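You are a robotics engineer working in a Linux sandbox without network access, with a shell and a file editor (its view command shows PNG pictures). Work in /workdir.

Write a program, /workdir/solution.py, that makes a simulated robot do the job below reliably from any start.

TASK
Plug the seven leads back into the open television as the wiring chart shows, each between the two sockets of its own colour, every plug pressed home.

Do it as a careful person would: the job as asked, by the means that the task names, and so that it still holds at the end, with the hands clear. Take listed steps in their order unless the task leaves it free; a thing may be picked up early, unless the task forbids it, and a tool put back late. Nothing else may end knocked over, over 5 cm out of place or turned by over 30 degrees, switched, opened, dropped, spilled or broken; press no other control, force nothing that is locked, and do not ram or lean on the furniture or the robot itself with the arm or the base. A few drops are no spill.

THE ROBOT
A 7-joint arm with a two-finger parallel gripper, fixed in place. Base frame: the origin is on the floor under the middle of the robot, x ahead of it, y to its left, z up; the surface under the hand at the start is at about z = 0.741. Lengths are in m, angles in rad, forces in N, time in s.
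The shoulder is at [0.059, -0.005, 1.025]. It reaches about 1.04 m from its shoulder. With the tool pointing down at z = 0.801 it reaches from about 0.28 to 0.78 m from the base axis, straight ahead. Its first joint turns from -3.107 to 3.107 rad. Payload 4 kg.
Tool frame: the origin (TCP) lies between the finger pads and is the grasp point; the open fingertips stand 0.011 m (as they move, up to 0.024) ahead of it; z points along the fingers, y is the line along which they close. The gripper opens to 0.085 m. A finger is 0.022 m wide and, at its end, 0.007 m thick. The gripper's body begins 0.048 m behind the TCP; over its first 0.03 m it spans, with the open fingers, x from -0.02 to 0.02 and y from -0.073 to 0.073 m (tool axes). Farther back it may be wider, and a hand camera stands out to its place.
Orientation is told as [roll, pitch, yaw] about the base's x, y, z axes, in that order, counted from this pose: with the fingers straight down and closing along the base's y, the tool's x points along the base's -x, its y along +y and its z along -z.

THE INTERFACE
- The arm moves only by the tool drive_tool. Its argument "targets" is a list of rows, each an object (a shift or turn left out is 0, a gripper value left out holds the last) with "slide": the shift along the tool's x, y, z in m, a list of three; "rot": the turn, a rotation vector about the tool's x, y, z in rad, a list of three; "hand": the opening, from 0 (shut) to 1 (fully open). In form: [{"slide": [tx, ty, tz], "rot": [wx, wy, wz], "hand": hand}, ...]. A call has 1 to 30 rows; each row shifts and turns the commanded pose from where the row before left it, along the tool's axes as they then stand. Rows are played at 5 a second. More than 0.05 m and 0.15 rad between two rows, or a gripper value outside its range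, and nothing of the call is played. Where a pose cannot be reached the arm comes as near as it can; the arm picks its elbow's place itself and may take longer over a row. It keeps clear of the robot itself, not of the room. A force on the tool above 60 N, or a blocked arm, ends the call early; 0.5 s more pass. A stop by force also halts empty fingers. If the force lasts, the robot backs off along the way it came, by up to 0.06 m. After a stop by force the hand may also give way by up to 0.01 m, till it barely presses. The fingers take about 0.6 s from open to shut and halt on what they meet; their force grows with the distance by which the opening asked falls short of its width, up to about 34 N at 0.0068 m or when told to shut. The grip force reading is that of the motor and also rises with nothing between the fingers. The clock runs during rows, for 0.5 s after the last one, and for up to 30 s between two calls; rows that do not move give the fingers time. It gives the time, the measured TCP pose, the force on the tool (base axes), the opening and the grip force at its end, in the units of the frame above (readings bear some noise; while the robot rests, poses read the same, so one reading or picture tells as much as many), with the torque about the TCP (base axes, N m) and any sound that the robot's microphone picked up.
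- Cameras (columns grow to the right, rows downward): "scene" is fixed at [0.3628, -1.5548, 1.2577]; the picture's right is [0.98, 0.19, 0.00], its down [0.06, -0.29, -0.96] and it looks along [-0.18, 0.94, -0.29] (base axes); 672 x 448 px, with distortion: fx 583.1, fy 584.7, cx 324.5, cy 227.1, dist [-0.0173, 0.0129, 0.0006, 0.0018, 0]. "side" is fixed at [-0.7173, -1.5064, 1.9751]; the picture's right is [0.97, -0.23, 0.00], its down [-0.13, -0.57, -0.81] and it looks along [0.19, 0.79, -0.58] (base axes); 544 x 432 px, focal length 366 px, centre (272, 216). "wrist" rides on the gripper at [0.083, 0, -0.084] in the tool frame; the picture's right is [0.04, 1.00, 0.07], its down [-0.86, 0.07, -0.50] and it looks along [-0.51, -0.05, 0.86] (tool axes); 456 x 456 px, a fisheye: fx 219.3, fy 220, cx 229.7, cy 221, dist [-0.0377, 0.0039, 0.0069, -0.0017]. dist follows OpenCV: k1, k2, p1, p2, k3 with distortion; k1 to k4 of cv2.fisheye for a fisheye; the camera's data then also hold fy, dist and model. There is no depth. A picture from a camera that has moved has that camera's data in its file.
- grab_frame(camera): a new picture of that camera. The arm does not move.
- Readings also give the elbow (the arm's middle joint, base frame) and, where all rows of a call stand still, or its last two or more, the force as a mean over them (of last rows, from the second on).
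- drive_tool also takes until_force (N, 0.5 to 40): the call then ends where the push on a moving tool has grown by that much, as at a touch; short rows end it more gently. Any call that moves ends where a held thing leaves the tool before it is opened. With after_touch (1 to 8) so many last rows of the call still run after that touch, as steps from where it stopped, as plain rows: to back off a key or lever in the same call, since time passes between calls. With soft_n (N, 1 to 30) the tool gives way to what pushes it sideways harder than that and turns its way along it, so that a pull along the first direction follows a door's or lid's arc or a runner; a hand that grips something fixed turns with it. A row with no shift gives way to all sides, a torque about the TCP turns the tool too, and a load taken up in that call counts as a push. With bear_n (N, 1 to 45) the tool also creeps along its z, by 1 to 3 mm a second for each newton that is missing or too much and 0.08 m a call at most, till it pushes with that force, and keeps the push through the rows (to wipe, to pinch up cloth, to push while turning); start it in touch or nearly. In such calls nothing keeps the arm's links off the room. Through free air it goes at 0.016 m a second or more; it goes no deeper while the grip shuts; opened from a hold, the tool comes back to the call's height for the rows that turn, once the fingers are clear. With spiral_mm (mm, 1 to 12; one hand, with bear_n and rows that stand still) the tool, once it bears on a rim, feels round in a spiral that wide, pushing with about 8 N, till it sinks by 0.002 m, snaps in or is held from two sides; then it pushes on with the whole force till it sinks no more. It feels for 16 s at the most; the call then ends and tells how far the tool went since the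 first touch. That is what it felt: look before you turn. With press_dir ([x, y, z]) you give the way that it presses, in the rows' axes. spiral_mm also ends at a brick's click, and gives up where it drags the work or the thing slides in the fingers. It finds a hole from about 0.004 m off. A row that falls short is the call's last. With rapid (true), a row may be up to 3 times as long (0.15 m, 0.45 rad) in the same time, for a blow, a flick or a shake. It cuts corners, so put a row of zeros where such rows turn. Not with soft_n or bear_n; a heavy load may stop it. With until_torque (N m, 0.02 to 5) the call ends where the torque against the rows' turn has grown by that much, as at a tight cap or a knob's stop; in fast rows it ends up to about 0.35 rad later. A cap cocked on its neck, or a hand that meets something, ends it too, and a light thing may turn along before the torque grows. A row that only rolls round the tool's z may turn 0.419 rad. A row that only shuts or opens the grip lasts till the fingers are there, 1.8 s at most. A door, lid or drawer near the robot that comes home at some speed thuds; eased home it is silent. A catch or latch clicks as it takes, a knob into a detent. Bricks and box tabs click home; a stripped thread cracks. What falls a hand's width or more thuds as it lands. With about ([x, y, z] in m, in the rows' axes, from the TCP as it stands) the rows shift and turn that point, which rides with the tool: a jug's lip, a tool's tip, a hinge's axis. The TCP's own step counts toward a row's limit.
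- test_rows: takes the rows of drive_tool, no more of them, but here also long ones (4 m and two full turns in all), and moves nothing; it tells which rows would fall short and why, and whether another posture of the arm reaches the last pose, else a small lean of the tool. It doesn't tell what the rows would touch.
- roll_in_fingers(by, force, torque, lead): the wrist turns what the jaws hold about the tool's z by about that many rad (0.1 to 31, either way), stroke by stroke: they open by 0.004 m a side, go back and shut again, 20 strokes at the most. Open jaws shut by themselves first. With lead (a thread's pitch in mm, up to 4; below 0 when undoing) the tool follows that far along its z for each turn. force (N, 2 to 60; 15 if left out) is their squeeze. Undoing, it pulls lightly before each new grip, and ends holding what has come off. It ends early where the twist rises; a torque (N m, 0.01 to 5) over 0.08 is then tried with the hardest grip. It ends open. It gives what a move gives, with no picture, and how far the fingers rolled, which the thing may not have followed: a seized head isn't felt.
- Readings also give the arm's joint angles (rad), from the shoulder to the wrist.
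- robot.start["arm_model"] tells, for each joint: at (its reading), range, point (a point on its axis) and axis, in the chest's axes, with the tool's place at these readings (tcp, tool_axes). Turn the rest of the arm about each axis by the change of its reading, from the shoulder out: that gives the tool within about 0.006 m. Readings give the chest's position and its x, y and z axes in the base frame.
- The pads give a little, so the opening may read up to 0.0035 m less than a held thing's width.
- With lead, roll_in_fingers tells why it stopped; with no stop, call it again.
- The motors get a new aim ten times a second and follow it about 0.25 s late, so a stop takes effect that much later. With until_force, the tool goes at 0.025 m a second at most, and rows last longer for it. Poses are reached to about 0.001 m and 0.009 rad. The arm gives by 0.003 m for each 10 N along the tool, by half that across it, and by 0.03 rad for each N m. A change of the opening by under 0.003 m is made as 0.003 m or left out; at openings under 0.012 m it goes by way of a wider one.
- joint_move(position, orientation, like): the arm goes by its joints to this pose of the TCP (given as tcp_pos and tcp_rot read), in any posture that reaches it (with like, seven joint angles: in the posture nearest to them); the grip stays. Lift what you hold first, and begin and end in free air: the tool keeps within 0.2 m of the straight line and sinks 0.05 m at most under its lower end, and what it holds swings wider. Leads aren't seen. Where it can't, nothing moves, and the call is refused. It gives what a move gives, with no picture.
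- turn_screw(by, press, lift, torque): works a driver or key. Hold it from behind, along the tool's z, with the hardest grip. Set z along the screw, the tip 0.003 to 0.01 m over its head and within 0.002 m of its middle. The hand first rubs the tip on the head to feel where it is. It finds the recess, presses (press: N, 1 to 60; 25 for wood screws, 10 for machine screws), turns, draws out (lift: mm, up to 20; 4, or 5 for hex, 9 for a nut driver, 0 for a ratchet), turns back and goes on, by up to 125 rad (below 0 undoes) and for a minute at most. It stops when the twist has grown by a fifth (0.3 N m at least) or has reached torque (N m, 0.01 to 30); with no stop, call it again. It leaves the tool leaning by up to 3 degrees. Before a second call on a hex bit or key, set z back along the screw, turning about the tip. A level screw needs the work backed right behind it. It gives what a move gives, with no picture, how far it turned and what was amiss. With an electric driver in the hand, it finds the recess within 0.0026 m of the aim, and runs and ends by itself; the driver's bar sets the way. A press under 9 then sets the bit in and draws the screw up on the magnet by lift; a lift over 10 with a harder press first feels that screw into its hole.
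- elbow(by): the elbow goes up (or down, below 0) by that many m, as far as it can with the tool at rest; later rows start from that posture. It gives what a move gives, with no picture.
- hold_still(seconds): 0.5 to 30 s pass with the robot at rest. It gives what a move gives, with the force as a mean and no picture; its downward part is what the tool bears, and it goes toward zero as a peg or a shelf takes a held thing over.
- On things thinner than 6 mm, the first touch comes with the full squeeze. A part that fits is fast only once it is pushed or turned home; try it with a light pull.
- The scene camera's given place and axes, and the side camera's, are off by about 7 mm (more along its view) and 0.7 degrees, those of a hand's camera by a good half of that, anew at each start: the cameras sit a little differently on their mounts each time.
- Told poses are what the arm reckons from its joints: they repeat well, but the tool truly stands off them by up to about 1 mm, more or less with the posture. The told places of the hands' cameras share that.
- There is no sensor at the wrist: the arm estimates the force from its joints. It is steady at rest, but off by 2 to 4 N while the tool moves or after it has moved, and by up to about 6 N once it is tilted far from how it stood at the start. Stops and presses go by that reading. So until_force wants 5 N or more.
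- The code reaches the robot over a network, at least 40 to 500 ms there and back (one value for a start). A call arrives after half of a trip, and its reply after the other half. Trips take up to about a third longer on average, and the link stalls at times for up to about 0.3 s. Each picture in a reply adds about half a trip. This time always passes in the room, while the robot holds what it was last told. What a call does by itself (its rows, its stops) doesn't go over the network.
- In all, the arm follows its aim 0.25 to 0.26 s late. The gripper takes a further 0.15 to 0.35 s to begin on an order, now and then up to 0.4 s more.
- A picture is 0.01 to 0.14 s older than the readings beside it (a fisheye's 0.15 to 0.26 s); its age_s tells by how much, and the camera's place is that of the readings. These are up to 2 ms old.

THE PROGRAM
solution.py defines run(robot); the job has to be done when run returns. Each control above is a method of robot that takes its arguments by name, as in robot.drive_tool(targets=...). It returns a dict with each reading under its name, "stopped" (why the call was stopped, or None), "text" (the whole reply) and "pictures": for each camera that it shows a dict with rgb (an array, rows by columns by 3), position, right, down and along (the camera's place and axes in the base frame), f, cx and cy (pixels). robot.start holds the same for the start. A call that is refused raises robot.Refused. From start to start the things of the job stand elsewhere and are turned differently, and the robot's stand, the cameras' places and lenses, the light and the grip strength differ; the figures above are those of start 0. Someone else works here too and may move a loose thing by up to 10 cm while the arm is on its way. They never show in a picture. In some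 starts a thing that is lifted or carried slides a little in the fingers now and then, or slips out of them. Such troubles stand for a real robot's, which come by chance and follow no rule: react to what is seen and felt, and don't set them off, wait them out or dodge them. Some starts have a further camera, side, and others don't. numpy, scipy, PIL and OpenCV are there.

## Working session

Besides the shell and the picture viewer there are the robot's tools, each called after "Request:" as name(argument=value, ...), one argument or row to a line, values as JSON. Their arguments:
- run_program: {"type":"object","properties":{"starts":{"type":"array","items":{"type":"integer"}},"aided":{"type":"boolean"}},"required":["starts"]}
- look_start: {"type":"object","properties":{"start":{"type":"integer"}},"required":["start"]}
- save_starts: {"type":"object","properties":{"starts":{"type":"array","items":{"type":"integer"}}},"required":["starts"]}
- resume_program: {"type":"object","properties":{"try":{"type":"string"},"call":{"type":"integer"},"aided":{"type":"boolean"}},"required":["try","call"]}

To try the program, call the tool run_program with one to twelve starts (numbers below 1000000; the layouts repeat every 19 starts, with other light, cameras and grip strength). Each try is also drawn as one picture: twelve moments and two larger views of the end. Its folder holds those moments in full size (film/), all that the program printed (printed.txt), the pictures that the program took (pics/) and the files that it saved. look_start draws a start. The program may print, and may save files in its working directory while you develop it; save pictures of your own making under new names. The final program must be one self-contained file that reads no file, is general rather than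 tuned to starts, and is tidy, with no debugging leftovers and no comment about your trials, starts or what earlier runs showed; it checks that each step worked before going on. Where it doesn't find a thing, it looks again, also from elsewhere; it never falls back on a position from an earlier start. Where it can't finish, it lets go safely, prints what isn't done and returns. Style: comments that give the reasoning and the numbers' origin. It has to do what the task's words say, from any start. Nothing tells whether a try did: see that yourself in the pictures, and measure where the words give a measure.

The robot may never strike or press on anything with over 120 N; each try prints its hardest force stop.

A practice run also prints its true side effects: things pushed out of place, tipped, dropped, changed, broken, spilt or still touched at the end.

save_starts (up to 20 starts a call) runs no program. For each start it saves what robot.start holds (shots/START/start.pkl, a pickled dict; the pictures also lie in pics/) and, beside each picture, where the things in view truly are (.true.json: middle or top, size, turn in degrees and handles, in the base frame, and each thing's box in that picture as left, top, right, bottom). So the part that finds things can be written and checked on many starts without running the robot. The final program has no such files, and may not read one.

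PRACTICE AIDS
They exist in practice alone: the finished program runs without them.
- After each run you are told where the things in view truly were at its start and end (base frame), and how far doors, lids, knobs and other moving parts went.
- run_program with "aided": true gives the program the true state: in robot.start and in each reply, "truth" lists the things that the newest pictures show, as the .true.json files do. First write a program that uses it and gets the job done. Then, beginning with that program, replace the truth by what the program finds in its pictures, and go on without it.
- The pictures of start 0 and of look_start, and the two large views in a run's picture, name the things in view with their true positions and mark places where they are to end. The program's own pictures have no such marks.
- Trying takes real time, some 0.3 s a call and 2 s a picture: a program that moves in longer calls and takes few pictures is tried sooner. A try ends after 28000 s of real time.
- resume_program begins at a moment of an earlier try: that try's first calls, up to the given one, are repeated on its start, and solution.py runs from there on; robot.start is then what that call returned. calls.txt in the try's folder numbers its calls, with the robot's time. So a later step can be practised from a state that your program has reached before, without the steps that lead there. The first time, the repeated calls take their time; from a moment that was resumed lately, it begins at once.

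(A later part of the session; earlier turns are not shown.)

```bash
cd /workdir && cat src/p3_plugs.py
```

```text
# ---------------------------------------------------------------------------
# Finding plugs
# ---------------------------------------------------------------------------

def colour_of(a_tint):
    return np.exp(a_tint @ np.array([[0.707, -0.707, 0], [0.408, 0.408, -0.816], [1, 1, 1]])) - 12


def shades(a_tint, gains, sheens=(0,)):
    """The tints that a paint takes in more or less light and with more or less sheen."""
    rgb = colour_of(a_tint)
    return tint([np.clip(gain * (rgb + sheen * rgb.min()), 0, 255)
                 for gain in gains for sheen in sheens])


def tint_distance(tints, samples):
    """Distance to the nearest sample; brightness counts a quarter."""
    scale = np.float32([1, 1, 0.25])
    a, b = tints * scale, samples * scale
    squares = (a * a).sum(-1)[..., None] - 2 * a @ b.T + (b * b).sum(-1)
    return np.sqrt(np.maximum(squares.min(-1), 1e-6))


class Paint:
    """Tells how much pixels look like one lead, by tables over all colours."""

    LEVELS = 64

    def __init__(self, name, tints, bench):
        every = tint((np.indices([self.LEVELS] * 3).reshape(3, -1).T + 0.5) * 256 / self.LEVELS)
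        lit, any_light = np.geomspace(0.6, 1.4, 5), np.geomspace(0.2, 1.4, 10)

        def distance(colour, gains):
            sheens = (0,) if colour == 'white' else (-0.6, -0.4, -0.2, 0, 0.3)
            return tint_distance(every, shades(tints[colour], gains, sheens))

        def likeness(own, rival):
            return np.exp(-0.5 * (own / 0.16) ** 2) / (1 + ((own + 0.01) / (rival + 0.01)) ** 3)

        greys = np.geomspace(0.03, 0.2 if name == 'white' else 1.3, 12)
        room = tint_distance(every, np.vstack([shades(bench, np.geomspace(0.3, 2, 10)),
                                               shades(tints['white'], greys)]))
        others = np.min([distance(colour, lit) for colour in tints if colour != name], 0)
        self.any_face = likeness(distance(name, any_light), np.minimum(room, others + 0.08))
        self.lit_face = likeness(distance(name, lit), np.minimum(room, others))
        metal = shades(tints['white'] + (0.03, 0.06, 0), np.geomspace(0.55, 1.5, 6))
        self.metal = np.exp(-0.5 * (tint_distance(every, metal) / 0.1) ** 2)
        self.rgb = colour_of(tints[name])
        self.tip_half = MM * np.array([4, 6 if name in ('red', 'blue', 'brown') else 4, 2.5])

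    def index(self, rgb):
        r, g, b = np.moveaxis((rgb * (self.LEVELS / 256)).astype(int), -1, 0)
        return (r * self.LEVELS + g) * self.LEVELS + b


def unlike(rgb, background):
    """0 where a colour is that of its background, toward 1 where it stands out."""
    squares = (((tint(rgb) - tint(background)) * np.float32([1, 1, 0.35])) ** 2).sum(-1)
    return squares ** 2 / (squares ** 2 + 0.075 ** 4)


def plug_candidates(views, paint, tv, around, reach, taken):
    """Places near 'around' where several views agree on a plug-sized patch of the paint."""
    step, spots = 3 * MM, []
    grid = plane_grid(reach[0], reach[1], step) + tv.into(around) * (1, 1, 0)
    ground = cv2.dilate(ground_height(grid, tv), np.ones((3, 3)))
    for lift in (8 * MM, 18 * MM, 28 * MM):
        points = tv.out(grid + (ground + lift)[..., None] * UP)
        total, weights = 0, 1e-6
        for view in views:
            pixels = view.project(points)
            like = paint.lit_face[paint.index(look_up(view.rgb, pixels))]
            like *= look_up(view.striking, pixels)
            distance = np.linalg.norm(points - view.camera.p, axis=-1)
            weight = look_up(view.free, pixels) * (0.4 / np.maximum(distance, 0.25)) ** 4
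            total, weights = total + weight * np.sqrt(like), weights + weight
        like = (total / (weights + 0.2)) ** 2
        # A plug fills 12 mm square; a cord is too thin for that and a board too wide.
        patch = cv2.blur(like, (5, 5))
        patch -= 0.7 * cv2.dilate(patch, cv2.circle(np.zeros((19, 19), np.uint8), (9, 9), 9, 1))
        for place in taken:
            patch[np.linalg.norm(points - place, axis=-1) < 0.02] = 0
        peaks = (patch == cv2.dilate(patch, np.ones((7, 7)))) & (patch > 0.1)
        spots += zip(patch[peaks], points[peaks])
    kept = []
    for score, place in sorted(spots, key=lambda s: -s[0]):
        if all(np.linalg.norm((place - other)[:2]) > 0.022 for other in kept):
            kept.append(place)
    return kept


class CloseUp:
    """The surroundings of a point, cut from a view as a pinhole picture of 0.5 mm a pixel."""

    HALF, PIXEL = 100, 0.5 * MM

    def __init__(self, view, point, paint):
        self.eye, along = view.camera.p, unit(point - view.camera.p)
        right = unit(np.cross(view.camera.R[:, 1], along))
        self.axes = np.array([right, np.cross(along, right), along]).T
        distance = np.linalg.norm(point - self.eye)
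        self.focal = distance / self.PIXEL
        self.grain = distance / view.focal[0]
        grid = plane_grid(*[self.HALF * self.PIXEL] * 2, self.PIXEL).transpose(1, 0, 2)
        pixels = view.project(Pose(point, self.axes).out(grid))
        rgb = look_up(view.rgb, pixels)
        index = paint.index(rgb)
        free = look_up(view.free, pixels)
        painted = paint.any_face[index]
        if free.max() > 0.5:
            painted *= unlike(rgb, np.median(rgb[free > 0.5], 0))
        self.sharp = np.float32(np.dstack([rgb, painted]))
        self.soft = cv2.GaussianBlur(self.sharp, (0, 0), 2)
        self.sharp = cv2.GaussianBlur(self.sharp, (0, 0), 0.8)
        self.marks = cv2.GaussianBlur(np.float32(np.dstack(
            [painted, paint.metal[index], np.clip(1.6 - rgb.max(-1) / 80, 0, 1), free])), (0, 0), 1.2)

    def project(self, p, R, points):
        """Pixels of plug points, for many poses (p, R) at once."""
        q = np.float32(points) @ np.float32(R.transpose(0, 2, 1) @ self.axes)
        q += np.float32((p - self.eye) @ self.axes)[:, None]
        return q[..., :2] * (self.focal / q[..., 2:]).astype(np.float32) + self.HALF


CORNERS = np.array(list(itertools.product((-1, 1), repeat=3)))
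EDGES = np.array([(i, j) for i in range(8) for j in range(i)
                  if (CORNERS[i] != CORNERS[j]).sum() == 1])
# The two faces that meet in each edge, as the axis of each face and its side of the box.
FACE_AXES = np.array([np.flatnonzero(CORNERS[i] == CORNERS[j]) for i, j in EDGES])
FACE_SIDES = np.take_along_axis(CORNERS[EDGES[:, 0]], FACE_AXES, 1)
TIP_MIDDLE = np.array([BODY_HALF[0] + TIP_LENGTH / 2, 0, 0])
PLUG_HULL = np.vstack([CORNERS * BODY_HALF, TIP_MIDDLE + CORNERS[4:] * (4, 5, 2.5) * MM])


def box_edges(close, p, R, middle, half, image, reach, count):
    """Looks to both sides of a box's edges, at 'count' places on each.

    Returns the picture inside and outside, and how much each edge counts as a part of the
    outline and as a fold between two faces in sight (its length in mm, or nothing).
    """
    corners = close.project(p, R, middle + CORNERS * half)
    a, b = corners[:, EDGES[:, 0]], corners[:, EDGES[:, 1]]
    length = np.linalg.norm(b - a, axis=-1) + 1e-6
    normal = (b - a)[..., ::-1] * np.float32([1, -1]) / length[..., None]
    normal *= np.sign((normal * (a - corners.mean(1)[:, None])).sum(-1))[..., None]
    shares = np.float32((np.arange(count) + 0.7) / (count + 0.4))[:, None]
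    on = a[:, :, None] + (b - a)[:, :, None] * shares
    across = np.float32(reach / close.PIXEL) * normal[:, :, None]
    inside, outside = (look_up(image, side.reshape(len(p), -1, 2)).reshape(*on.shape[:3], -1)
                       for side in (on - across, on + across))
    eye = np.einsum('hi,hij->hj', close.eye - p, R) - middle
    facing = (eye[:, FACE_AXES] * FACE_SIDES - half[FACE_AXES])
    widths = facing / np.linalg.norm(eye, axis=1)[:, None, None] * 2 * half[FACE_AXES[:, ::-1]]
    length *= look_up(close.marks, (a + b) / 2)[..., 3] * (close.PIXEL / MM)
    outline = length * ((widths > 0).sum(-1) == 1)
    fold = length * np.clip(widths.min(-1) / reach - 1, 0, 1)
    return inside, outside, outline, fold


def behind_body(close, p, R, points):
    """Which of these plug points the plug's own body hides."""
    rays = np.einsum('hi,hij->hj', close.eye - p, R)[:, None] - points + 1e-9
    first, second = (-BODY_HALF - points) / rays, (BODY_HALF - points) / rays
    enter, leave = np.minimum(first, second).max(-1), np.maximum(first, second).min(-1)
    return (enter < leave) & (leave > 0)


def contrast(difference):
    """0 to 1, half way at a step of 35 grey levels."""
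    size = np.sqrt(np.einsum('...c,...c', difference[..., :3], difference[..., :3]))
    return size / (size + 35)


def plug_score(closeups, paint, p, R, rough):
    """How well plugs at many poses (p, R) explain the close-ups: about 1 at best.

    It rewards paint inside the outline and not outside, contrast along the outline and the
    folds, metal at the tip, black at the boot and paint again on the cord.
    """
    tip_points = TIP_MIDDLE + CORNERS * paint.tip_half * 0.55
    tip_edges = TIP_MIDDLE + CORNERS[EDGES].mean(1) * paint.tip_half + (0.1 * MM, 0, 0)
    tail = MM * np.array([(-x, 0, 0) for x in (12, 17, 21, 25)])
    points = np.vstack([CORNERS * BODY_HALF * 0.55, tip_points, tail])
    total, weights = 0, 0.05
    for close in closeups:
        image, reach = (close.soft, 2.2 * MM) if rough else (close.sharp, 1.2 * close.grain)
        inside, outside, outline, fold = box_edges(
            close, p, R, 0, BODY_HALF, image, reach, 3 if rough else 5)
        step = inside - outside
        score = (outline * (contrast(step) * (0.4 + 0.6 * inside[..., 3]) + 0.4 * step[..., 3]
                            - 0.25).mean(-1)).sum(-1)
        painted = np.minimum(inside[..., 3], outside[..., 3]).mean(-1)
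        score += (fold * (contrast(step.mean(2)) * (0.4 + 0.6 * painted) - 0.15)).sum(-1)
        inside, outside, outline, _ = box_edges(
            close, p, R, TIP_MIDDLE, paint.tip_half, image, reach, 2)
        outline *= ~behind_body(close, p, R, tip_edges)
        score += (outline * (contrast(inside - outside).mean(-1) - 0.35)).sum(-1)
        marks = look_up(close.marks, close.project(p, R, points))
        shown = marks[..., 3].copy()
        shown[:, 8:] *= ~behind_body(close, p, R, points[8:])
        for part, mark, worth in ((slice(0, 8), 0, 30), (slice(8, 16), 1, 20),
                                  (slice(16, 17), 2, 6), (slice(17, 20), 0, 12)):
            score += worth * (shown[:, part] * (marks[:, part, mark] - 0.4)).mean(1)
        total += score
        weights += close.marks[70:130, 70:130, 3].mean()
    return total / weights / 110


def climb(score, starts, spreads, rounds):
    """Improves poses by random steps that shrink as they close in.

    'spreads' holds the first steps' sizes along and about a plug's own axes.
    Returns (score, pose) for each start, the best first.
    """
    random, tries, kept = np.random.default_rng(0), 72, 12
    n = len(starts)
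    p, R = np.array([s.p for s in starts]), np.array([s.R for s in starts])
    cover = np.tile(np.eye(6), (n, 1, 1))
    rank = np.log(kept + 0.5) - np.log(np.arange(1, kept + 1))
    rank /= rank.sum()

    def moved(steps):
        x = steps * spreads
        spin = turn(x[..., 3:].reshape(-1, 3)).reshape(n, -1, 3, 3)
        return ((p[:, None] + x[..., :3] @ R.transpose(0, 2, 1)).reshape(-1, 3),
                (R[:, None] @ spin).reshape(-1, 3, 3))

    for _ in range(rounds):
        steps = random.normal(size=(n, tries, 6)) @ np.linalg.cholesky(cover).transpose(0, 2, 1)
        order = np.argsort(-score(*moved(steps)).reshape(n, tries))[:, :kept]
        best = np.take_along_axis(steps, order[..., None], 1)
        cover = 0.4 * cover + 0.6 * np.einsum('k,nki,nkj->nij', rank, best, best)
        p, R = moved((rank @ best)[:, None])
    return sorted(zip(score(p, R), map(Pose, p, R)), key=lambda found: -found[0])


def plug_turn(R1, R2):
    """The angle between two plugs; half a turn about its axis leaves a plug the same."""
    cosines = (R1 * R2).sum(0)
    return np.arccos(np.clip((cosines[0] + abs(cosines[1] + cosines[2]) - 1) / 2, -1, 1))


def close_ups(views, place, paint):
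    """The five nearest views that show a place."""
    closeups = [CloseUp(view, place, paint) for view in views]
    closeups = [c for c in closeups if c.marks[82:118, 82:118, 3].mean() > 0.5]
    return sorted(closeups, key=lambda c: c.grain)[:5]


def oddness(tv, place, anchors):
    """A function that tells how unlikely it is that a plug near a place has the poses (p, R).

    It cannot sink into what it lies on, it seldom hangs over it or points up, and its cord,
    which leaves each plug straight for 15 mm, has to reach the socket that anchors it.
    """
    cell, centre = 2 * MM, tv.into(place)
    ground = np.float32(ground_height(centre + plane_grid(0.06, 0.06, cell), tv))
    ground = cv2.erode(ground, np.ones((3, 3)))

    def odd(p, R):
        points = tv.into(PLUG_HULL @ R.transpose(0, 2, 1) + p[:, None])
        under = look_up(ground, np.clip((points - centre)[..., 1::-1] / cell + 30, 0, 60))
        air = (points[..., 2] - under).min(1) / MM
        cost = 0.02 * np.maximum(-air - 1.5, 0) + 0.004 * np.clip(air - 1.5, 0, 10)
        for anchor in anchors:
            span = np.linalg.norm(p - 0.029 * R[..., 0] - (anchor + 0.039 * UP), axis=-1)
            cost += 20 * np.maximum(span + 0.03 - CORD_LENGTH, 0)
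        return cost + 0.3 * np.maximum(R[:, 2, 0] - 0.1, 0)

    return odd


def outline_fit(closeups, paint, odd, place, guess=None):
    """(score, pose) of the plug at about this place, however it lies, or near a guess."""
    def score(p, R, rough=False):
        return plug_score(closeups, paint, p, R, rough) - odd(p, R)

    if guess is None:
        angles = list(itertools.product(range(0, 360, 20), (0, 25, 50, 70), (0, 45, 90, 135)))
        R = Rotation.from_euler('ZYX', angles, degrees=True).as_matrix()
        shifts = MM * np.array([(0, 0, 0), (0, 0, -5), (4, 0, -2), (-4, 0, -2), (0, 4, -2),
                                (0, -4, -2)])
        scores = np.array([score(np.tile(place + s, (len(R), 1)), R, True) for s in shifts])
        starts = []
        for k in np.argsort(-scores.max(0))[:60]:
            if all(plug_turn(R[k], start.R) > 0.6 for start in starts):
                starts.append(Pose(place + shifts[scores[:, k].argmax()], R[k]))
    else:
        starts = [guess] * 2
    rough = climb(lambda p, R: score(p, R, True), starts[:6], [2.5 * MM] * 3 + [0.18] * 3, 8)
    return climb(score, [pose for _, pose in rough[:3]], [0.8 * MM] * 3 + [0.08] * 3, 14)[0]


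# The corners of a box's faces, in order round each, by axis and side.
QUADS = np.array([[np.flatnonzero(CORNERS[:, axis] == side) for side in (-1, 1)]
                  for axis in range(3)])[..., [0, 1, 3, 2]]


class Sketch:
    """Compares a close-up, pixel by pixel, with a drawn plug near the given poses.

    Each face is drawn in one shade, which is fitted, since the light is not known. The ground
    behind the plug is filled in from around it.
    """

    def __init__(self, close, paint, poses):
        self.close = close
        self.parts = [(TIP_MIDDLE, paint.tip_half), (np.zeros(3), BODY_HALF),
                      MM * np.array([(-12, 0, 0), (2, 3, 3)]),            # boot
                      MM * np.array([(-17, 0, 0), (3, 1.7, 1.7)])]        # the cord's straight end
        self.step = max(close.grain, 0.7 * MM) / close.PIXEL
        outlines = close.project(np.array([q.p for q in poses]), np.array([q.R for q in poses]),
                                 MM * np.vstack([CORNERS * (11, 9, 6), CORNERS * (19, 6, 3)]))
        self.origin = outlines.min((0, 1)) - 7 * self.step
        outlines = np.round((outlines - self.origin) / self.step).astype(np.int32)
        self.grid = np.float32(np.indices(outlines.max((0, 1)) + 8).T)
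        pixels = np.ascontiguousarray(self.origin + self.grid * self.step)
        self.rgb = cv2.GaussianBlur(look_up(close.sharp, pixels), (0, 0), 0.5)[..., :3]
        painted, _, _, free = np.moveaxis(look_up(close.marks, pixels), -1, 0)
        free, covered = np.float32(free > 0.9), np.zeros(free.shape, np.float32)
        for outline in outlines.reshape(-1, 8, 2):
            cv2.fillConvexPoly(covered, cv2.convexHull(outline), 1)
        around = free * (1 - cv2.dilate(covered, np.ones((5, 5)))) * (1.02 - painted) + 1e-6
        sums = np.dstack([self.rgb * around[..., None], around])
        sums = cv2.GaussianBlur(sums, (0, 0), 1.5) + 0.01 * cv2.GaussianBlur(sums, (0, 0), 6)
        self.ground = sums[..., :3] / sums[..., 3:]
        free = cv2.erode(free, np.ones((2, 2)), anchor=(0, 0))
        self.used = (free * cv2.dilate(covered, np.ones((9, 9))))[:-1, :-1] > 0
        self.unexplained = (self._features(self.rgb - self.ground) ** 2).sum()
        # A face may be much lighter or darker than expected, but its hue is off by little.
        metal, body = np.full(3, 170.0), 0.7 * paint.rgb
        self.shades = np.float32([metal] * 3 + [body] * 3 + [0.2 * metal, body])
        self.stiffness = 12 * block_diag(*[
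            np.linalg.cholesky(np.linalg.inv(0.4 * np.outer(s, s) + 200 * (np.eye(3) + 1))).T
            for s in self.shades])

    def _features(self, image):
        """Steps between neighbours, which soft shadows hardly change, and a little of the level."""
        at = image[:-1, :-1][self.used]
        return np.vstack([at / 4, image[1:, :-1][self.used] - at, image[:-1, 1:][self.used] - at])

    def _faces(self, pose, middle, half, blur):
        """How much of each pixel the three near faces of a box cover."""
        corners = self.close.project(pose.p[None], pose.R[None], middle + CORNERS * half)[0]
        eye = pose.into(self.close.eye) - middle
        quads = ((corners - self.origin) / self.step)[QUADS[np.arange(3), (eye > 0).astype(int)]]
        normals = unit((np.roll(quads, -1, 1) - quads)[..., ::-1] * (1, -1))
        normals *= np.sign((normals * (quads.mean(1)[:, None] - quads)).sum(-1))[..., None]
        inside = self.grid @ np.float32(normals.reshape(12, 2).T)
        inside -= np.float32((normals * quads).sum(-1).ravel())
        s = np.tanh(inside * np.float32(0.8 / blur))
        return (np.maximum(s[..., 0::4] + s[..., 2::4], 0) * np.float32((np.abs(eye) > half) / 4)
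                * np.maximum(s[..., 1::4] + s[..., 3::4], 0))

    def misfit(self, pose, blur):
        layers = [self._faces(pose, middle, half, blur) for middle, half in self.parts]
        layers[2:] = [layer.sum(-1, keepdims=True) for layer in layers[2:]]
        left = np.float32(1)
        for layer in layers if pose.into(self.close.eye)[0] > 0 else layers[::-1]:     # near to far
            total = layer.sum(-1, keepdims=True)
            layer *= np.minimum(left / (total + 1e-6), 1)
            left = np.maximum(left - total, 0)
        A = self._features(np.dstack(layers))
        b = self._features(self.rgb - left * self.ground) - A @ self.shades
        change = np.linalg.solve(np.kron(A.T @ A, np.eye(3)) + self.stiffness.T @ self.stiffness,
                                 (A.T @ b).ravel())
        return np.append(b - A @ np.float32(change.reshape(-1, 3)), self.stiffness @ change)


def descend(misfit, steps):
    """Gauss-Newton from zero, with slopes taken over the given steps. Returns (cost, x)."""
    x = np.zeros(len(steps))
    errors = misfit(x)
    for _ in range(12):
        J = np.array([misfit(x + step) - errors for step in np.diag(steps)])
        move = -np.linalg.solve(J @ J.T * (1 + 0.01 * np.eye(len(x))), J @ errors)
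        move *= steps / max(1, np.abs(move).max() / 12)
        better, at = min(((misfit(x + k * move), x + k * move) for k in (1, 2.2)),
                         key=lambda tried: tried[0] @ tried[0])
        if better @ better > 0.999 * (errors @ errors):
            break
        errors, x = better, at
    return errors @ errors, x


def sketch_fit(closeups, paint, guesses, axes, spreads, shifts=np.eye(3)):
    """(misfit, pose) of the plug that is drawn most like the close-ups, near one of the guesses.

    The misfit is the share of the pictures' contrast that stays unexplained. 'spreads' tells how
    far off a guess may well be, along and about the given axes.
    """
    sketches = [Sketch(close, paint, guesses) for close in closeups]
    scale = np.sqrt(sum(sketch.unexplained for sketch in sketches) + 1)

    def moved(guess, x):
        return Pose(guess.p + shifts @ x[:3], turn(axes @ x[3:6]) @ guess.R)

    def misfit(guess, x):
        pose, blur = moved(guess, x), np.exp(x[6])
        return np.concatenate([sketch.misfit(pose, blur) / scale for sketch in sketches]
                              + [0.06 * x / (*spreads, 0.5)])

    found = []
    for guess in guesses:
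        cost, x = descend(functools.partial(misfit, guess),
                          np.array([0.1 * MM] * 3 + [0.01] * 3 + [0.03]))
        found.append((cost, moved(guess, x)))
    return min(found, key=lambda f: f[0])


def fit_plug(views, paint, odd, place):
    """(merit, pose) of the plug at about this place: its outline's score less its misfit."""
    closeups = close_ups(views, place, paint)
    if len(closeups) < 2:
        return -1.0, Pose(place, np.eye(3))
    score, pose = outline_fit(closeups, paint, odd, place)
    if score < 0.3:
        return -1.0, pose
    # The outline tells least well how a plug is rolled and pitched and which end is which.
    angles = [(0, 0, roll) for roll in (0, 45, 90, 135)] + [(0, 35, 0), (0, 35, 90), (180, 0, 0)]
    level = turn(azimuth(pose.R[:, 0]) * UP)
    guesses = [pose] + [Pose(pose.p, R) for R in
                        level @ Rotation.from_euler('ZYX', angles, degrees=True).as_matrix()
                        if odd(pose.p[None], R[None]) < 0.2]
    loosely = [0.01] * 3 + [1.0] * 3
    _, pose = sketch_fit(closeups, paint, guesses, np.eye(3), loosely)
    misfit, pose = sketch_fit(closeups, paint, [pose], np.eye(3), loosely)
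    DBG('   fit', len(closeups), score, misfit, pose.p * 1e3)
    return score - misfit, pose


def refit(view, closeup, paint, guesses, axes, spreads):
    """As sketch_fit, from one view. That tells next to nothing of depth, so of all shifts
    that look alike only the likeliest is allowed: the one square to the ray, in units of spread.
    """
    ray = unit((guesses[0].p - view.camera.p) @ axes / spreads[:3])
    shifts = axes * spreads[:3] @ (np.eye(3) - np.outer(ray, ray)) / spreads[:3]
    return sketch_fit([closeup], paint, guesses, axes, spreads, shifts)


def track_plug(view, paint, tv, guess):
    """(misfit, pose) of a plug that may have slid or rolled a little on the ground."""
    closeup = CloseUp(view, guess.p, paint)
    _, rough = outline_fit([closeup], paint, oddness(tv, guess.p, []), guess.p, guess)
    spreads = np.array([5 * MM, 5 * MM, 2 * MM, 0.1, 0.1, 0.2])
    ray = unit((rough.p - view.camera.p) / spreads[:3])
    slid = rough.p + ray * spreads[:3] * (ray @ ((guess.p - rough.p) / spreads[:3]))
    return refit(view, closeup, paint, [guess, Pose(slid, guess.R), Pose(slid, rough.R)],
                 np.eye(3), spreads)


def fit_held(view, paint, held):
    """(misfit, pose in the tool frame) of the plug between the pads, near where it was."""
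    guess, closing = view.tool * held, np.argmax(np.abs(held.R[1]))
    closeup = CloseUp(view, guess.p, paint)
    closeup.marks[..., 3] = 1
    spreads = np.array([3 * MM, 1.5 * MM, 1.5 * MM, 0.005, 0.005, 0.005])
    spreads[[closing, 3 + closing]] = MM, 0.03
    misfit, pose = refit(view, closeup, paint, [guess], guess.R, spreads)
    return misfit, view.tool.inverse() * pose
```

```bash
cd /workdir && cat src/p4_arm.py src/p5_plan.py
```

```text
# ---------------------------------------------------------------------------
# The arm
# ---------------------------------------------------------------------------

# Every joint mid-range: the hand points down from well above the bench, its camera ahead.
NEUTRAL = [0.0, 0.1, 0.0, 1.6, 0.0, 1.3, 0.0]


class Setback(Exception):
    """A step did not work out."""


def in_steps(path, shift, angle):
    """The poses after the first along a path, at most a shift and an angle apart."""
    steps = []
    for a, b in zip(path, path[1:]):
        distance, turned = a.gap(b)
        n = int(np.ceil(max(distance / shift, turned / angle, 1e-6)))
        steps += [a.toward(b, (i + 1) / n) for i in range(n)]
    return steps


def as_rows(poses):
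    steps = [a.inverse() * b for a, b in zip(poses, poses[1:])]
    return [{'slide': step.p.tolist(), 'rot': rotvec(step.R).tolist()} for step in steps]


class Kinematics:
    """The told arm model, worked for many postures at once."""

    def __init__(self, start):
        model = start['arm_model']
        chest = Pose(start['chest position'], np.array(start['chest axes']).T)
        self.at = np.array(model['at'])
        self.low, self.high = np.array(model['range']).T
        self.points = chest.out(model['point'])
        self.axes = unit(np.array(model['axis']) @ chest.R.T)
        self.tool = Pose(start['tcp_pos'], tool_axes(start['tcp_rot']))
        self.skew = np.cross(np.eye(3), self.axes[:, None])

    def forward(self, q):
        """Tool place and axes, and a point on each joint's axis with its direction."""
        angle = (q - self.at)[..., None, None]
        spins = np.eye(3) + np.sin(angle) * self.skew + (1 - np.cos(angle)) * (self.skew @ self.skew)
        R, point = np.tile(np.eye(3), (len(q), 1, 1)), np.tile(self.points[0], (len(q), 1))
        points, axes = [], []
        for j, link in enumerate(np.diff(np.vstack([self.points, self.tool.p]), axis=0)):
            points.append(point)
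            axes.append(R @ self.axes[j])
            R = R @ spins[:, j]
            point = point + R @ link
        return point, R @ self.tool.R, np.stack(points, 1), np.stack(axes, 1)

    def step(self, q, pose):
        """One least-motion step toward a pose; also how far off it was before (m)."""
        p, R, points, axes = self.forward(q)
        lever = 0.3         # the hand's length, to weigh turns against shifts
        error = np.hstack([pose.p - p, lever * rotvec(pose.R @ R.transpose(0, 2, 1))])
        J = np.concatenate([np.cross(axes, p[:, None] - points), lever * axes], -1)
        dq = (J @ np.linalg.solve(J.transpose(0, 2, 1) @ J + 1e-5 * np.eye(6), error[..., None]))
        dq = dq[..., 0] / np.maximum(np.abs(dq).max(1) / 0.5, 1)
        return q + dq, np.linalg.norm(error, axis=1)

    def postures(self, pose):
        """A spread of postures that reach a pose."""
        q = np.random.default_rng(0).uniform(self.low, self.high, (60, 7)) * 0.8
        q[:, 0], q[:, 1] = azimuth(pose.p) + 0.5 * q[:, 0], 0.6 * np.abs(q[:, 1])
        for _ in range(25):
            q, off = self.step(q, pose)
            q = np.clip(q, self.low + 0.05, self.high - 0.05)
        return q[off < MM]

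    def margins(self, q, path, room):
        """For each starting posture, the least room (rad) that is left along a path.

        The arm follows rows by least joint motion, so where it ends up can be foreseen, except
        close to a straight wrist. Below 0 the path fails. 1 cm off an obstacle counts 0.1 rad.
        """
        margin = np.full(len(q), 0.5)
        for pose in in_steps(path, 0.03, 0.1):
            if not (margin > 0).any():
                break
            before, (q, _) = q, self.step(q, pose)
            points = self.forward(q)[2]
            margin = np.min([margin, (q - self.low).min(1), (self.high - q).min(1),
                             0.5 - np.abs(q - before).max(1), 0.1 + 0.5 * np.abs(q[:, 5]),
                             q[:, 3] - 0.25, 10 * room.arm_clearance(points, pose)], 0)
        return margin


class Arm:
    """Moves the robot and keeps its last readings."""

    def __init__(self, robot):
        self.robot, self.state = robot, robot.start
        self.kinematics = Kinematics(robot.start)
        self.mount = np.zeros(6)    # how far the wrist camera sits off its told place
        self.snapped = False        # whether a plug has been heard to snap in

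    @property
    def pose(self):
        return Pose(self.state['tcp_pos'], tool_axes(self.state['tcp_rot']))

    @property
    def joints(self):
        return np.array(self.state['joint angles'])

    @property
    def opening(self):
        return self.state['grip_width']

    @property
    def force(self):
        return np.array(self.state['ft_force'])

    def drive(self, rows, **options):
        """Plays rows; False if something stopped them."""
        self.state = self.robot.drive_tool(targets=rows, **options)
        self.snapped |= 'snap' in str(self.state.get('heard'))
        return not self.state['stopped']

    def follow(self, path, pace=1.0, guard=None):
        """Goes through poses in straight lines; False if stopped, as by 'guard' newtons more."""
        steps = in_steps([self.pose] + path, 0.045 * pace, 0.14 * pace)
        rows = as_rows([self.pose] + steps)
        options = {'until_force': guard} if guard else {}
        if not all(self.drive(rows[i:i + 30], **options) for i in range(0, len(rows), 30)):
            return False
        # A row out of reach falls short without a word.
        distance, angle = self.pose.gap(path[-1])
        return distance < 0.015 and angle < 0.06

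    def grip(self, opening):
        self.drive([{'hand': min(opening / 0.085, 1.0)}, {}])

    def look(self):
        # A fisheye picture is up to 0.26 s old, so the hand has to stand that long first.
        self.drive([{}])
        picture = self.robot.grab_frame(camera='wrist')['pictures']['wrist']
        return View(picture, self.pose, self.opening, self.mount)

    def margin_from_here(self, path, room):
        return self.kinematics.margins(self.joints[None], [self.pose] + path, room)[0]

    def postures_for(self, path, room):
        """(margin, posture) for starting a path from above: roomy and near ones first."""
        above = room.above(path[0])
        q = self.kinematics.postures(above)
        if not len(q):
            return []
        margins = self.kinematics.margins(q, [above] + path, room)
        merit = np.minimum(margins, 0.35) * (1 - 0.08 * np.abs(q - self.joints).max(1))
        return [(margins[k], q[k]) for k in np.argsort(-merit) if margins[k] > 0]

    def change_posture(self, posture, room):
        """Goes by the joints to a posture, unless the hand would swing into the chart."""
        p, R = self.kinematics.forward(np.linspace(self.joints, posture, 12))[:2]
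        if not room.passable(list(map(Pose, p, R))):
            return False
        try:
            self.state = self.robot.joint_move(
                position=p[-1].tolist(), orientation=tool_rpy(R[-1]).tolist(), like=list(posture))
        except self.robot.Refused:
            DBG('   refused', posture)
            return False
        return True

    def get_ready(self, path, room):
        """Takes the empty hand to a path's start, in a posture that can follow all of it."""
        def direct():
            way = room.way(self.pose, path[0])
            clear = room.passable([self.pose] + way)
            return self.margin_from_here(way + path, room) if clear else -1, way

        margin, way = direct()
        if margin < 0.15:
            better = [q for m, q in self.postures_for(path, room) if m > margin + 0.05]
            DBG('   posture', margin, len(better))
            if better:
                self.rise(room)
                if not any(self.change_posture(q, room) for q in better[:6]):
                    self.change_posture(NEUTRAL, room)
                    self.change_posture(better[0], room)
                margin, way = direct()
        return margin > 0 and self.follow(way)

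    def rise(self, room):
        """Goes up to travelling height, or as far as the joints allow."""
        for share, top in itertools.product((1, 0.6, 0.3), (room.above, room.raised)):
            up = self.pose.toward(top(self.pose), share)
            if self.margin_from_here([up], room) > 0 and room.passable([self.pose, up]):
                return self.follow([up])
        return False


# ---------------------------------------------------------------------------
# Planning
# ---------------------------------------------------------------------------

# Heights over the sockets. A finished lead arches this high (a 0.22 m cord across 0.1 m); the
# empty hand travels over the arches; a carried lead's free plug clears the seated plugs.
ARCH_HEIGHT, TRAVEL_HEIGHT, CARRY_HEIGHT = 0.11, 0.17, 0.25
# With one plug seated and the cord stretched out, the other lies this far from the socket.
DRAPE_REACH = 0.2
# A plug is brought to a stand this far over the place where it is to go.
HOVER = 0.03


def upright(R):
    return shortest_turn(R[:, 2], -UP) @ R


def eased(pose):
    """The hand turned as suits the wrist up high: pointing down, and outward when far out."""
    tilt = np.clip(2.5 * (np.hypot(*pose.p[:2]) - 0.55), 0, 0.7)
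    z = np.sin(tilt) * heading(azimuth(pose.p)) - np.cos(tilt) * UP
    return Pose(pose.p, shortest_turn(-UP, z) @ upright(pose.R))


class Room:
    """What the hand and arm have to keep off: bench, television, chart, plugs and cords."""

    CELL, HALF = 2 * MM, np.array([0.5, 0.8])

    def __init__(self, tv, chart):
        self.tv, self.chart = tv, chart
        self.bare = np.float32(ground_height(plane_grid(*self.HALF, self.CELL), tv))
        self.hull = np.vstack([box_surface(*box, 0.03) for box in hand_boxes(0.04)])
        self.furnish([], [], [])

    def furnish(self, seated, loose, finished):
        """Sets the sockets that hold plugs, the loose plugs, and the socket pairs now joined."""
        heights = self.bare.copy()
        plugs = [self.tv.inverse() * plug for plug in loose]
        # A seated plug stands 20 mm high; its boot and the stiff end of the cord add 10.
        plugs += [Pose(SOCKETS[k] + 0.02 * UP, turn((0, np.pi / 2, 0))) for k in seated]
        for plug in plugs:
            corners = plug.out(CORNERS * BODY_HALF)
            outline = cv2.convexHull(np.round(self._cells(corners)).astype(np.int32))
            cv2.fillConvexPoly(heights, outline, float(corners[:, 2].max()))
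        self.heights = cv2.dilate(np.maximum(heights, self.bare), np.ones((3, 3)))
        share = np.linspace(0, np.pi, 13)[:, None]
        self.arches = np.vstack([np.zeros((0, 3))] + [
            self.tv.out(SOCKETS[a] + (SOCKETS[b] - SOCKETS[a]) * (1 - np.cos(share)) / 2
                        + UP * (0.03 + (ARCH_HEIGHT - 0.03) * np.sin(share))) for a, b in finished])

    def _cells(self, local):
        return ((local[..., :2] + self.HALF) / self.CELL)[..., ::-1]

    def air_under(self, points):
        local = self.tv.into(points)
        j, i = np.moveaxis(np.round(self._cells(local)).astype(int), -1, 0)
        return local[..., 2] - self.heights[np.clip(i, 0, self.heights.shape[0] - 1),
                                            np.clip(j, 0, self.heights.shape[1] - 1)]

    def off_chart(self, points):
        """Distance to the wedge that the chart and its stand make, or to the wall behind it."""
        local = self.chart.into(points)
        behind = (points - self.chart.p) @ unit(self.chart.R[:, 0] * (1, 1, 0)) - 0.2
        wedge = np.max([local[..., 2], np.abs(local[..., 1]) - CHART_HALF_WIDTH,
                        local[..., 0] - CHART_HEIGHT, behind], 0)
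        return np.minimum(wedge, 0.42 - self.tv.into(points)[..., 0])

    def arm_clearance(self, joints, tool):
        """For each posture, how far the links from elbow to hand (5 cm radius) keep off things."""
        elbow, wrist, flange = joints[:, 3], joints[:, 5], tool.out((0, 0, -0.2))
        points = np.stack([elbow + s * (wrist - elbow) for s in (0, 0.25, 0.5, 0.75, 1)]
                          + [(wrist + flange) / 2], 1)
        return np.minimum(self.air_under(points), self.off_chart(points)).min(1) - 0.06

    def hand_clearance(self, tool, opening):
        """How far the pads, and the rest of the hand, keep off things."""
        pads, rest = (tool.out(points) for points in hand_points(round(opening, 3)))
        return (self.air_under(pads).min(),
                min(self.air_under(rest).min(), self.off_chart(tool.out(self.hull)).min() - 0.008))

    def passable(self, path):
        """Whether the hand stays off the chart all along a path."""
        points = np.array([pose.out(self.hull) for pose in in_steps(path, 0.03, 0.2)])
        return self.off_chart(points).min() > 0.01

    def brushing(self, path):
        """The share of an arch by which the hand presses into finished leads along a path."""
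        boxes = hand_boxes(0.03) + np.array([-0.008, 0.008])[:, None]
        touched = np.zeros(len(self.arches), bool)
        for pose in in_steps(path, 0.02, 0.2):
            local = pose.into(self.arches)[:, None]
            touched |= ((local > boxes[:, 0]) & (local < boxes[:, 1])).all(-1).any(-1)
        return touched.sum() / 13

    def off_arches(self, a, b):
        """Seen from above, how far the line from a to b passes from the finished leads."""
        line = a + np.linspace(0, 1, 30)[:, None, None] * (b - a)
        return np.linalg.norm((line - self.arches)[..., :2], axis=-1).min(initial=1.0)

    def raised(self, pose):
        lowest = self.tv.into(pose.out(self.hull))[:, 2].min()
        return pose.shifted(max(TRAVEL_HEIGHT - lowest, 0) * UP)

    def above(self, pose):
        """The pose at travelling height from which the hand comes down to this one."""
        top = self.raised(eased(pose))
        for _ in range(10):
            if self.off_chart(top.out(self.hull)).min() < 0.03:
                top = top.shifted(-0.02 * self.tv.R[:, 0])
        return top

    def way(self, a, b):
        """From a to b: straight where that is well clear of everything, else over the top."""
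        points = np.array([pose.out(self.hull) for pose in in_steps([a, b], 0.03, 0.2)])
        distance, angle = a.gap(b)
        if distance < 0.25 and angle < 0.8 and self.air_under(points).min() > 0.02 \
                and not self.brushing([a, b]):
            return [b]
        return [self.above(a), self.above(b), b]


@functools.lru_cache(maxsize=None)
def hand_points(opening):
    boxes = hand_boxes(opening)
    return (np.vstack([box_surface(*box, 0.004) for box in boxes[:2]]),
            np.vstack([box_surface(*box, 0.01) for box in boxes[2:]]))


# The hand's pose for taking a plug, the plug's in the tool frame, the width that the pads close
# on and how far they open for it.
Grasp = collections.namedtuple('Grasp', 'cost plug tool held width opening')


def squared_up(held, closing):
    """A plug's pose in the tool frame once the pads have centred it and turned it flat."""
    across = held.R[:, closing] * np.sign(held.R[1, closing])
    return Pose(held.p * (1, 0, 1), shortest_turn(across, (0, 1, 0)) @ held.R)


def opening_for(tool, width, room):
    """The wider of two openings with which the hand fits round a thing, or None."""
    if room.hand_clearance(tool, width)[0] > 0.5 * MM:
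        for opening in (width + 0.016, width + 0.008):
            pads, rest = room.hand_clearance(tool, opening)
            if pads > 0.5 * MM and rest > 0.005:
                return opening
    return None


def grasps(plug, room):
    """Ways to take a plug from behind, by either pair of its faces, fit for plugging it in.

    The hand slants against the plug's axis: enough to keep its back off the ground now, and as
    little as may be, since it leans by as much over the socket. Up to 48 degrees the camera has
    room under it there; for a steeper slant the camera has to be on the side of the cord.
    """
    along = plug.R[:, 0]
    level = unit(UP - along[2] * along)
    for closing, side, (camera, slants) in itertools.product(
            (1, 2), (1, -1), ((1, range(18, 49, 3)), (-1, range(45, 67, 3)))):
        face, width = side * plug.R[:, 3 - closing], 2 * BODY_HALF[closing]
        roll = np.arctan2(np.cross(face, level) @ along, face @ level)
        if abs(roll) > np.radians(65) and along[2] > -0.8:
            continue
        # The closing pads turn a plug flat from 15 degrees off, so the hand need not roll fully.
        # The lower they reach past the plug's axis, the less it can pivot between them.
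        skews = set(np.clip(roll, -limit, limit) for limit in (0, 0.13, 0.26, 0.39))
        options = [((slant / 0.52) ** 2 + (skew / 0.22) ** 2 + (rise / 6 + np.sin(slant) / 2) ** 2,
                    slant, skew, rise * MM)
                   for slant, skew, rise in itertools.product(np.radians(slants), skews, range(-2, 9))
                   if rise < 11 * np.cos(slant) - 1.5]
        for cost, slant, skew, rise in sorted(options):
            up = turn(skew * along) @ face
            z = np.cos(slant) * along - np.sin(slant) * up
            x = camera * (np.sin(slant) * along + np.cos(slant) * up)
            # The leading corner of a pad (11 mm from its middle) stays 2 mm short of the
            # body's front, which comes to rest on the socket.
            end = plug.p + (BODY_HALF[0] - 0.002 - 0.011 * np.sin(slant)) * along + rise * up
            tool = Pose(end - fingertip(width) * z, np.array([x, np.cross(z, x), z]).T)
            opening = opening_for(tool, width, room)
            if opening:
                held = squared_up(tool.inverse() * plug, closing)
                yield Grasp(cost + 1.0 * (opening < width + 0.01), plug, tool, held, width, opening)
                break


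def hauls(plug, room):
    """Ways to take a plug, or the cord behind it, from above, only to lay it somewhere better."""
    ahead = azimuth(plug.R[:, 0])
    across = np.abs(heading(ahead + np.pi / 2) @ plug.R) @ BODY_HALF * 2
    for (back, width), yaw in itertools.product(((0, across), (0.028, 2 * CORD_RADIUS)), (0, np.pi)):
        hand = eased(Pose(plug.out((-back, 0, 0)), tool_axes((0, 0, ahead + yaw))))
        for dip in (5, 3, 1, -1):
            tool = hand.shifted(-dip * MM * UP - fingertip(width) * hand.R[:, 2])
            opening = opening_for(tool, width, room)
            if opening:
                yield Grasp(50 * back - 0.3 * dip, plug, tool, tool.inverse() * plug, width, opening)
                break


def seat(tv, socket, flip):
    """A plug's pose when it is home; it fits either way round."""
    R = turn(flip * np.pi * UP) @ turn((0, np.pi / 2, 0))
    return tv * Pose(SOCKETS[socket] + BODY_HALF[0] * UP, R)


def both_ways(angle):
    """A turn the short way round and the long."""
    short = wrap(angle)
    return short, short - np.copysign(2 * np.pi, short)


def drapes(first, second, room):
    """(cost, pose): where a lead seated in the first socket can have its free plug lie, best first.

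    A plug laid out along its slot's direction lies square on its side, as the cord is then
    not twisted. It needs even ground, and the second socket should lie on that side too.
    """
    tv, found = room.tv, []
    patch = plane_grid(0.03, 0.03, 0.005).reshape(-1, 3) + (DRAPE_REACH, 0, 0)
    for side, veer in itertools.product((1, -1), np.radians(range(-30, 31, 6))):
        way = Pose(SOCKETS[first], turn((side * np.pi / 2 + veer) * UP))
        local = way.out(patch)
        air = room.air_under(tv.out(local))
        height = BODY_HALF[1] - np.median(air[patch[:, 0] >= DRAPE_REACH])
        lying = tv * way * Pose((DRAPE_REACH, 0, height), turn((np.pi / 2, 0, 0)))
        swing = abs(wrap(azimuth(SOCKETS[second] - SOCKETS[first]) - azimuth(way.R[:, 0])))
        cost = (veer / 0.2) ** 2 + 0.5 * swing + 3.0 * (air.max() < 0.03)
        cost += 6 * np.mean(air < air.max() - 0.005) + 1.0 * (np.ptp(air) > 0.005)
        # The bench may end 2 cm in front of the television.
        cost += 150 * max(-0.125 - local[:, 0].min(), 0)
        cost += 100 * max(0.05 - room.off_chart(tv.out(local)).min(), 0)
        cost += 100 * max(0.04 - room.off_arches(tv.out(SOCKETS[first]), lying.p), 0)
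        found.append((cost, lying))
    return sorted(found, key=lambda drape: drape[0])


def berths(near, room):
    """(cost, pose): where a free lead's plug can be laid beside the television, best first."""
    tv, found = room.tv, []
    strip = plane_grid(0.15, 0.03, 0.005) - (0.12, 0, 0)
    for x, y, side in itertools.product((0.16, 0.2), (0.3, 0.33, 0.36, 0.39), (1, -1)):
        lying = tv * Pose((x, side * y, BENCH_Z + BODY_HALF[2]), np.eye(3))
        cost = 5 * np.linalg.norm(lying.p - near) + 2.0 * (room.air_under(lying.out(strip)).min() < 0)
        found.append((cost + 100 * max(0.06 - room.off_chart(lying.p), 0), lying))
    return sorted(found, key=lambda berth: berth[0])


def holding(held, place, R):
    """The hand's pose that has the held plug at a place."""
    return Pose(place - R @ held.p, R)


def free_route(start, held, home, room, trail, landing, yaw):
    """The hand's way with a lead whose other plug lies at 'trail' and is to land at 'landing'.

    Returns three stretches: lifting the lead, swinging it over and laying it down.
    """
    def aloft(place, height, share):
        place = place + (height - room.tv.into(place)[2]) * UP
        return holding(held, place, eased(Pose(place, turn(share * yaw * UP) @ start.R)).R)

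    # Rising toward the lead's other end peels it off the bench instead of dragging it about.
    plug = (start * held).p
    top = plug + 0.45 * (trail - plug)
    lift = [start.shifted(0.02 * UP), aloft(top, CARRY_HEIGHT, 0)]
    # The stiff cord loops out behind a plug: its far tip hangs 0.06 m back and 0.2 m down.
    end = home * held.inverse()
    touch = landing + 0.06 * unit((upright(end.R) @ held.R[:, 0]) * (1, 1, 0)) + 0.2 * UP
    swing = [aloft(top + s * (touch - top), CARRY_HEIGHT, s) for s in (0.25, 0.5, 0.75, 1)]
    swing.append(aloft(touch, room.tv.into(touch)[2], 1))
    # Coming down early leaves the free plug where it landed; the level end draws the cord straight.
    over = home.p + HOVER * UP
    low = over + 0.3 * (landing - over) * (1, 1, 0) + 0.03 * UP
    lay = [holding(held, low, swing[-1].toward(end, 0.7).R), holding(held, over, end.R)]
    return lift, swing, lay


def tethered_route(start, held, home, anchor, orbit, yaw):
    """The hand's way with a plug on its cord round the seated one, in the same three stretches.

    On the way the plug comes within 0.12 m of it, so that the cord arches clear of the boards.
    """
    end = home * held.inverse()
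    plug, over = (start * held).p - anchor, home.p + HOVER * UP - anchor
    radii = (np.hypot(*plug[:2]), 0.12, 0.11 - 0.015 * abs(orbit), np.hypot(*over[:2]))
    unturned = Pose(start.p, turn(-yaw * UP) @ end.R)
    route = []
    for s in np.linspace(0.125, 1, 8):
        radius = np.interp(s, (0, 0.3, 0.6, 1), radii)
        height = np.interp(s, (0, 0.25, 0.875, 1), (plug[2] + 0.025, 0.075, 0.075, over[2]))
        progress = np.interp(s, (0.15, 0.875), (0, 1))
        R = turn(progress * yaw * UP) @ start.toward(unturned, s).R
        place = anchor + radius * heading(azimuth(plug) + progress * orbit) + height * UP
        route.append(holding(held, place, R))
    return [start.shifted(0.02 * UP)], [], route
```

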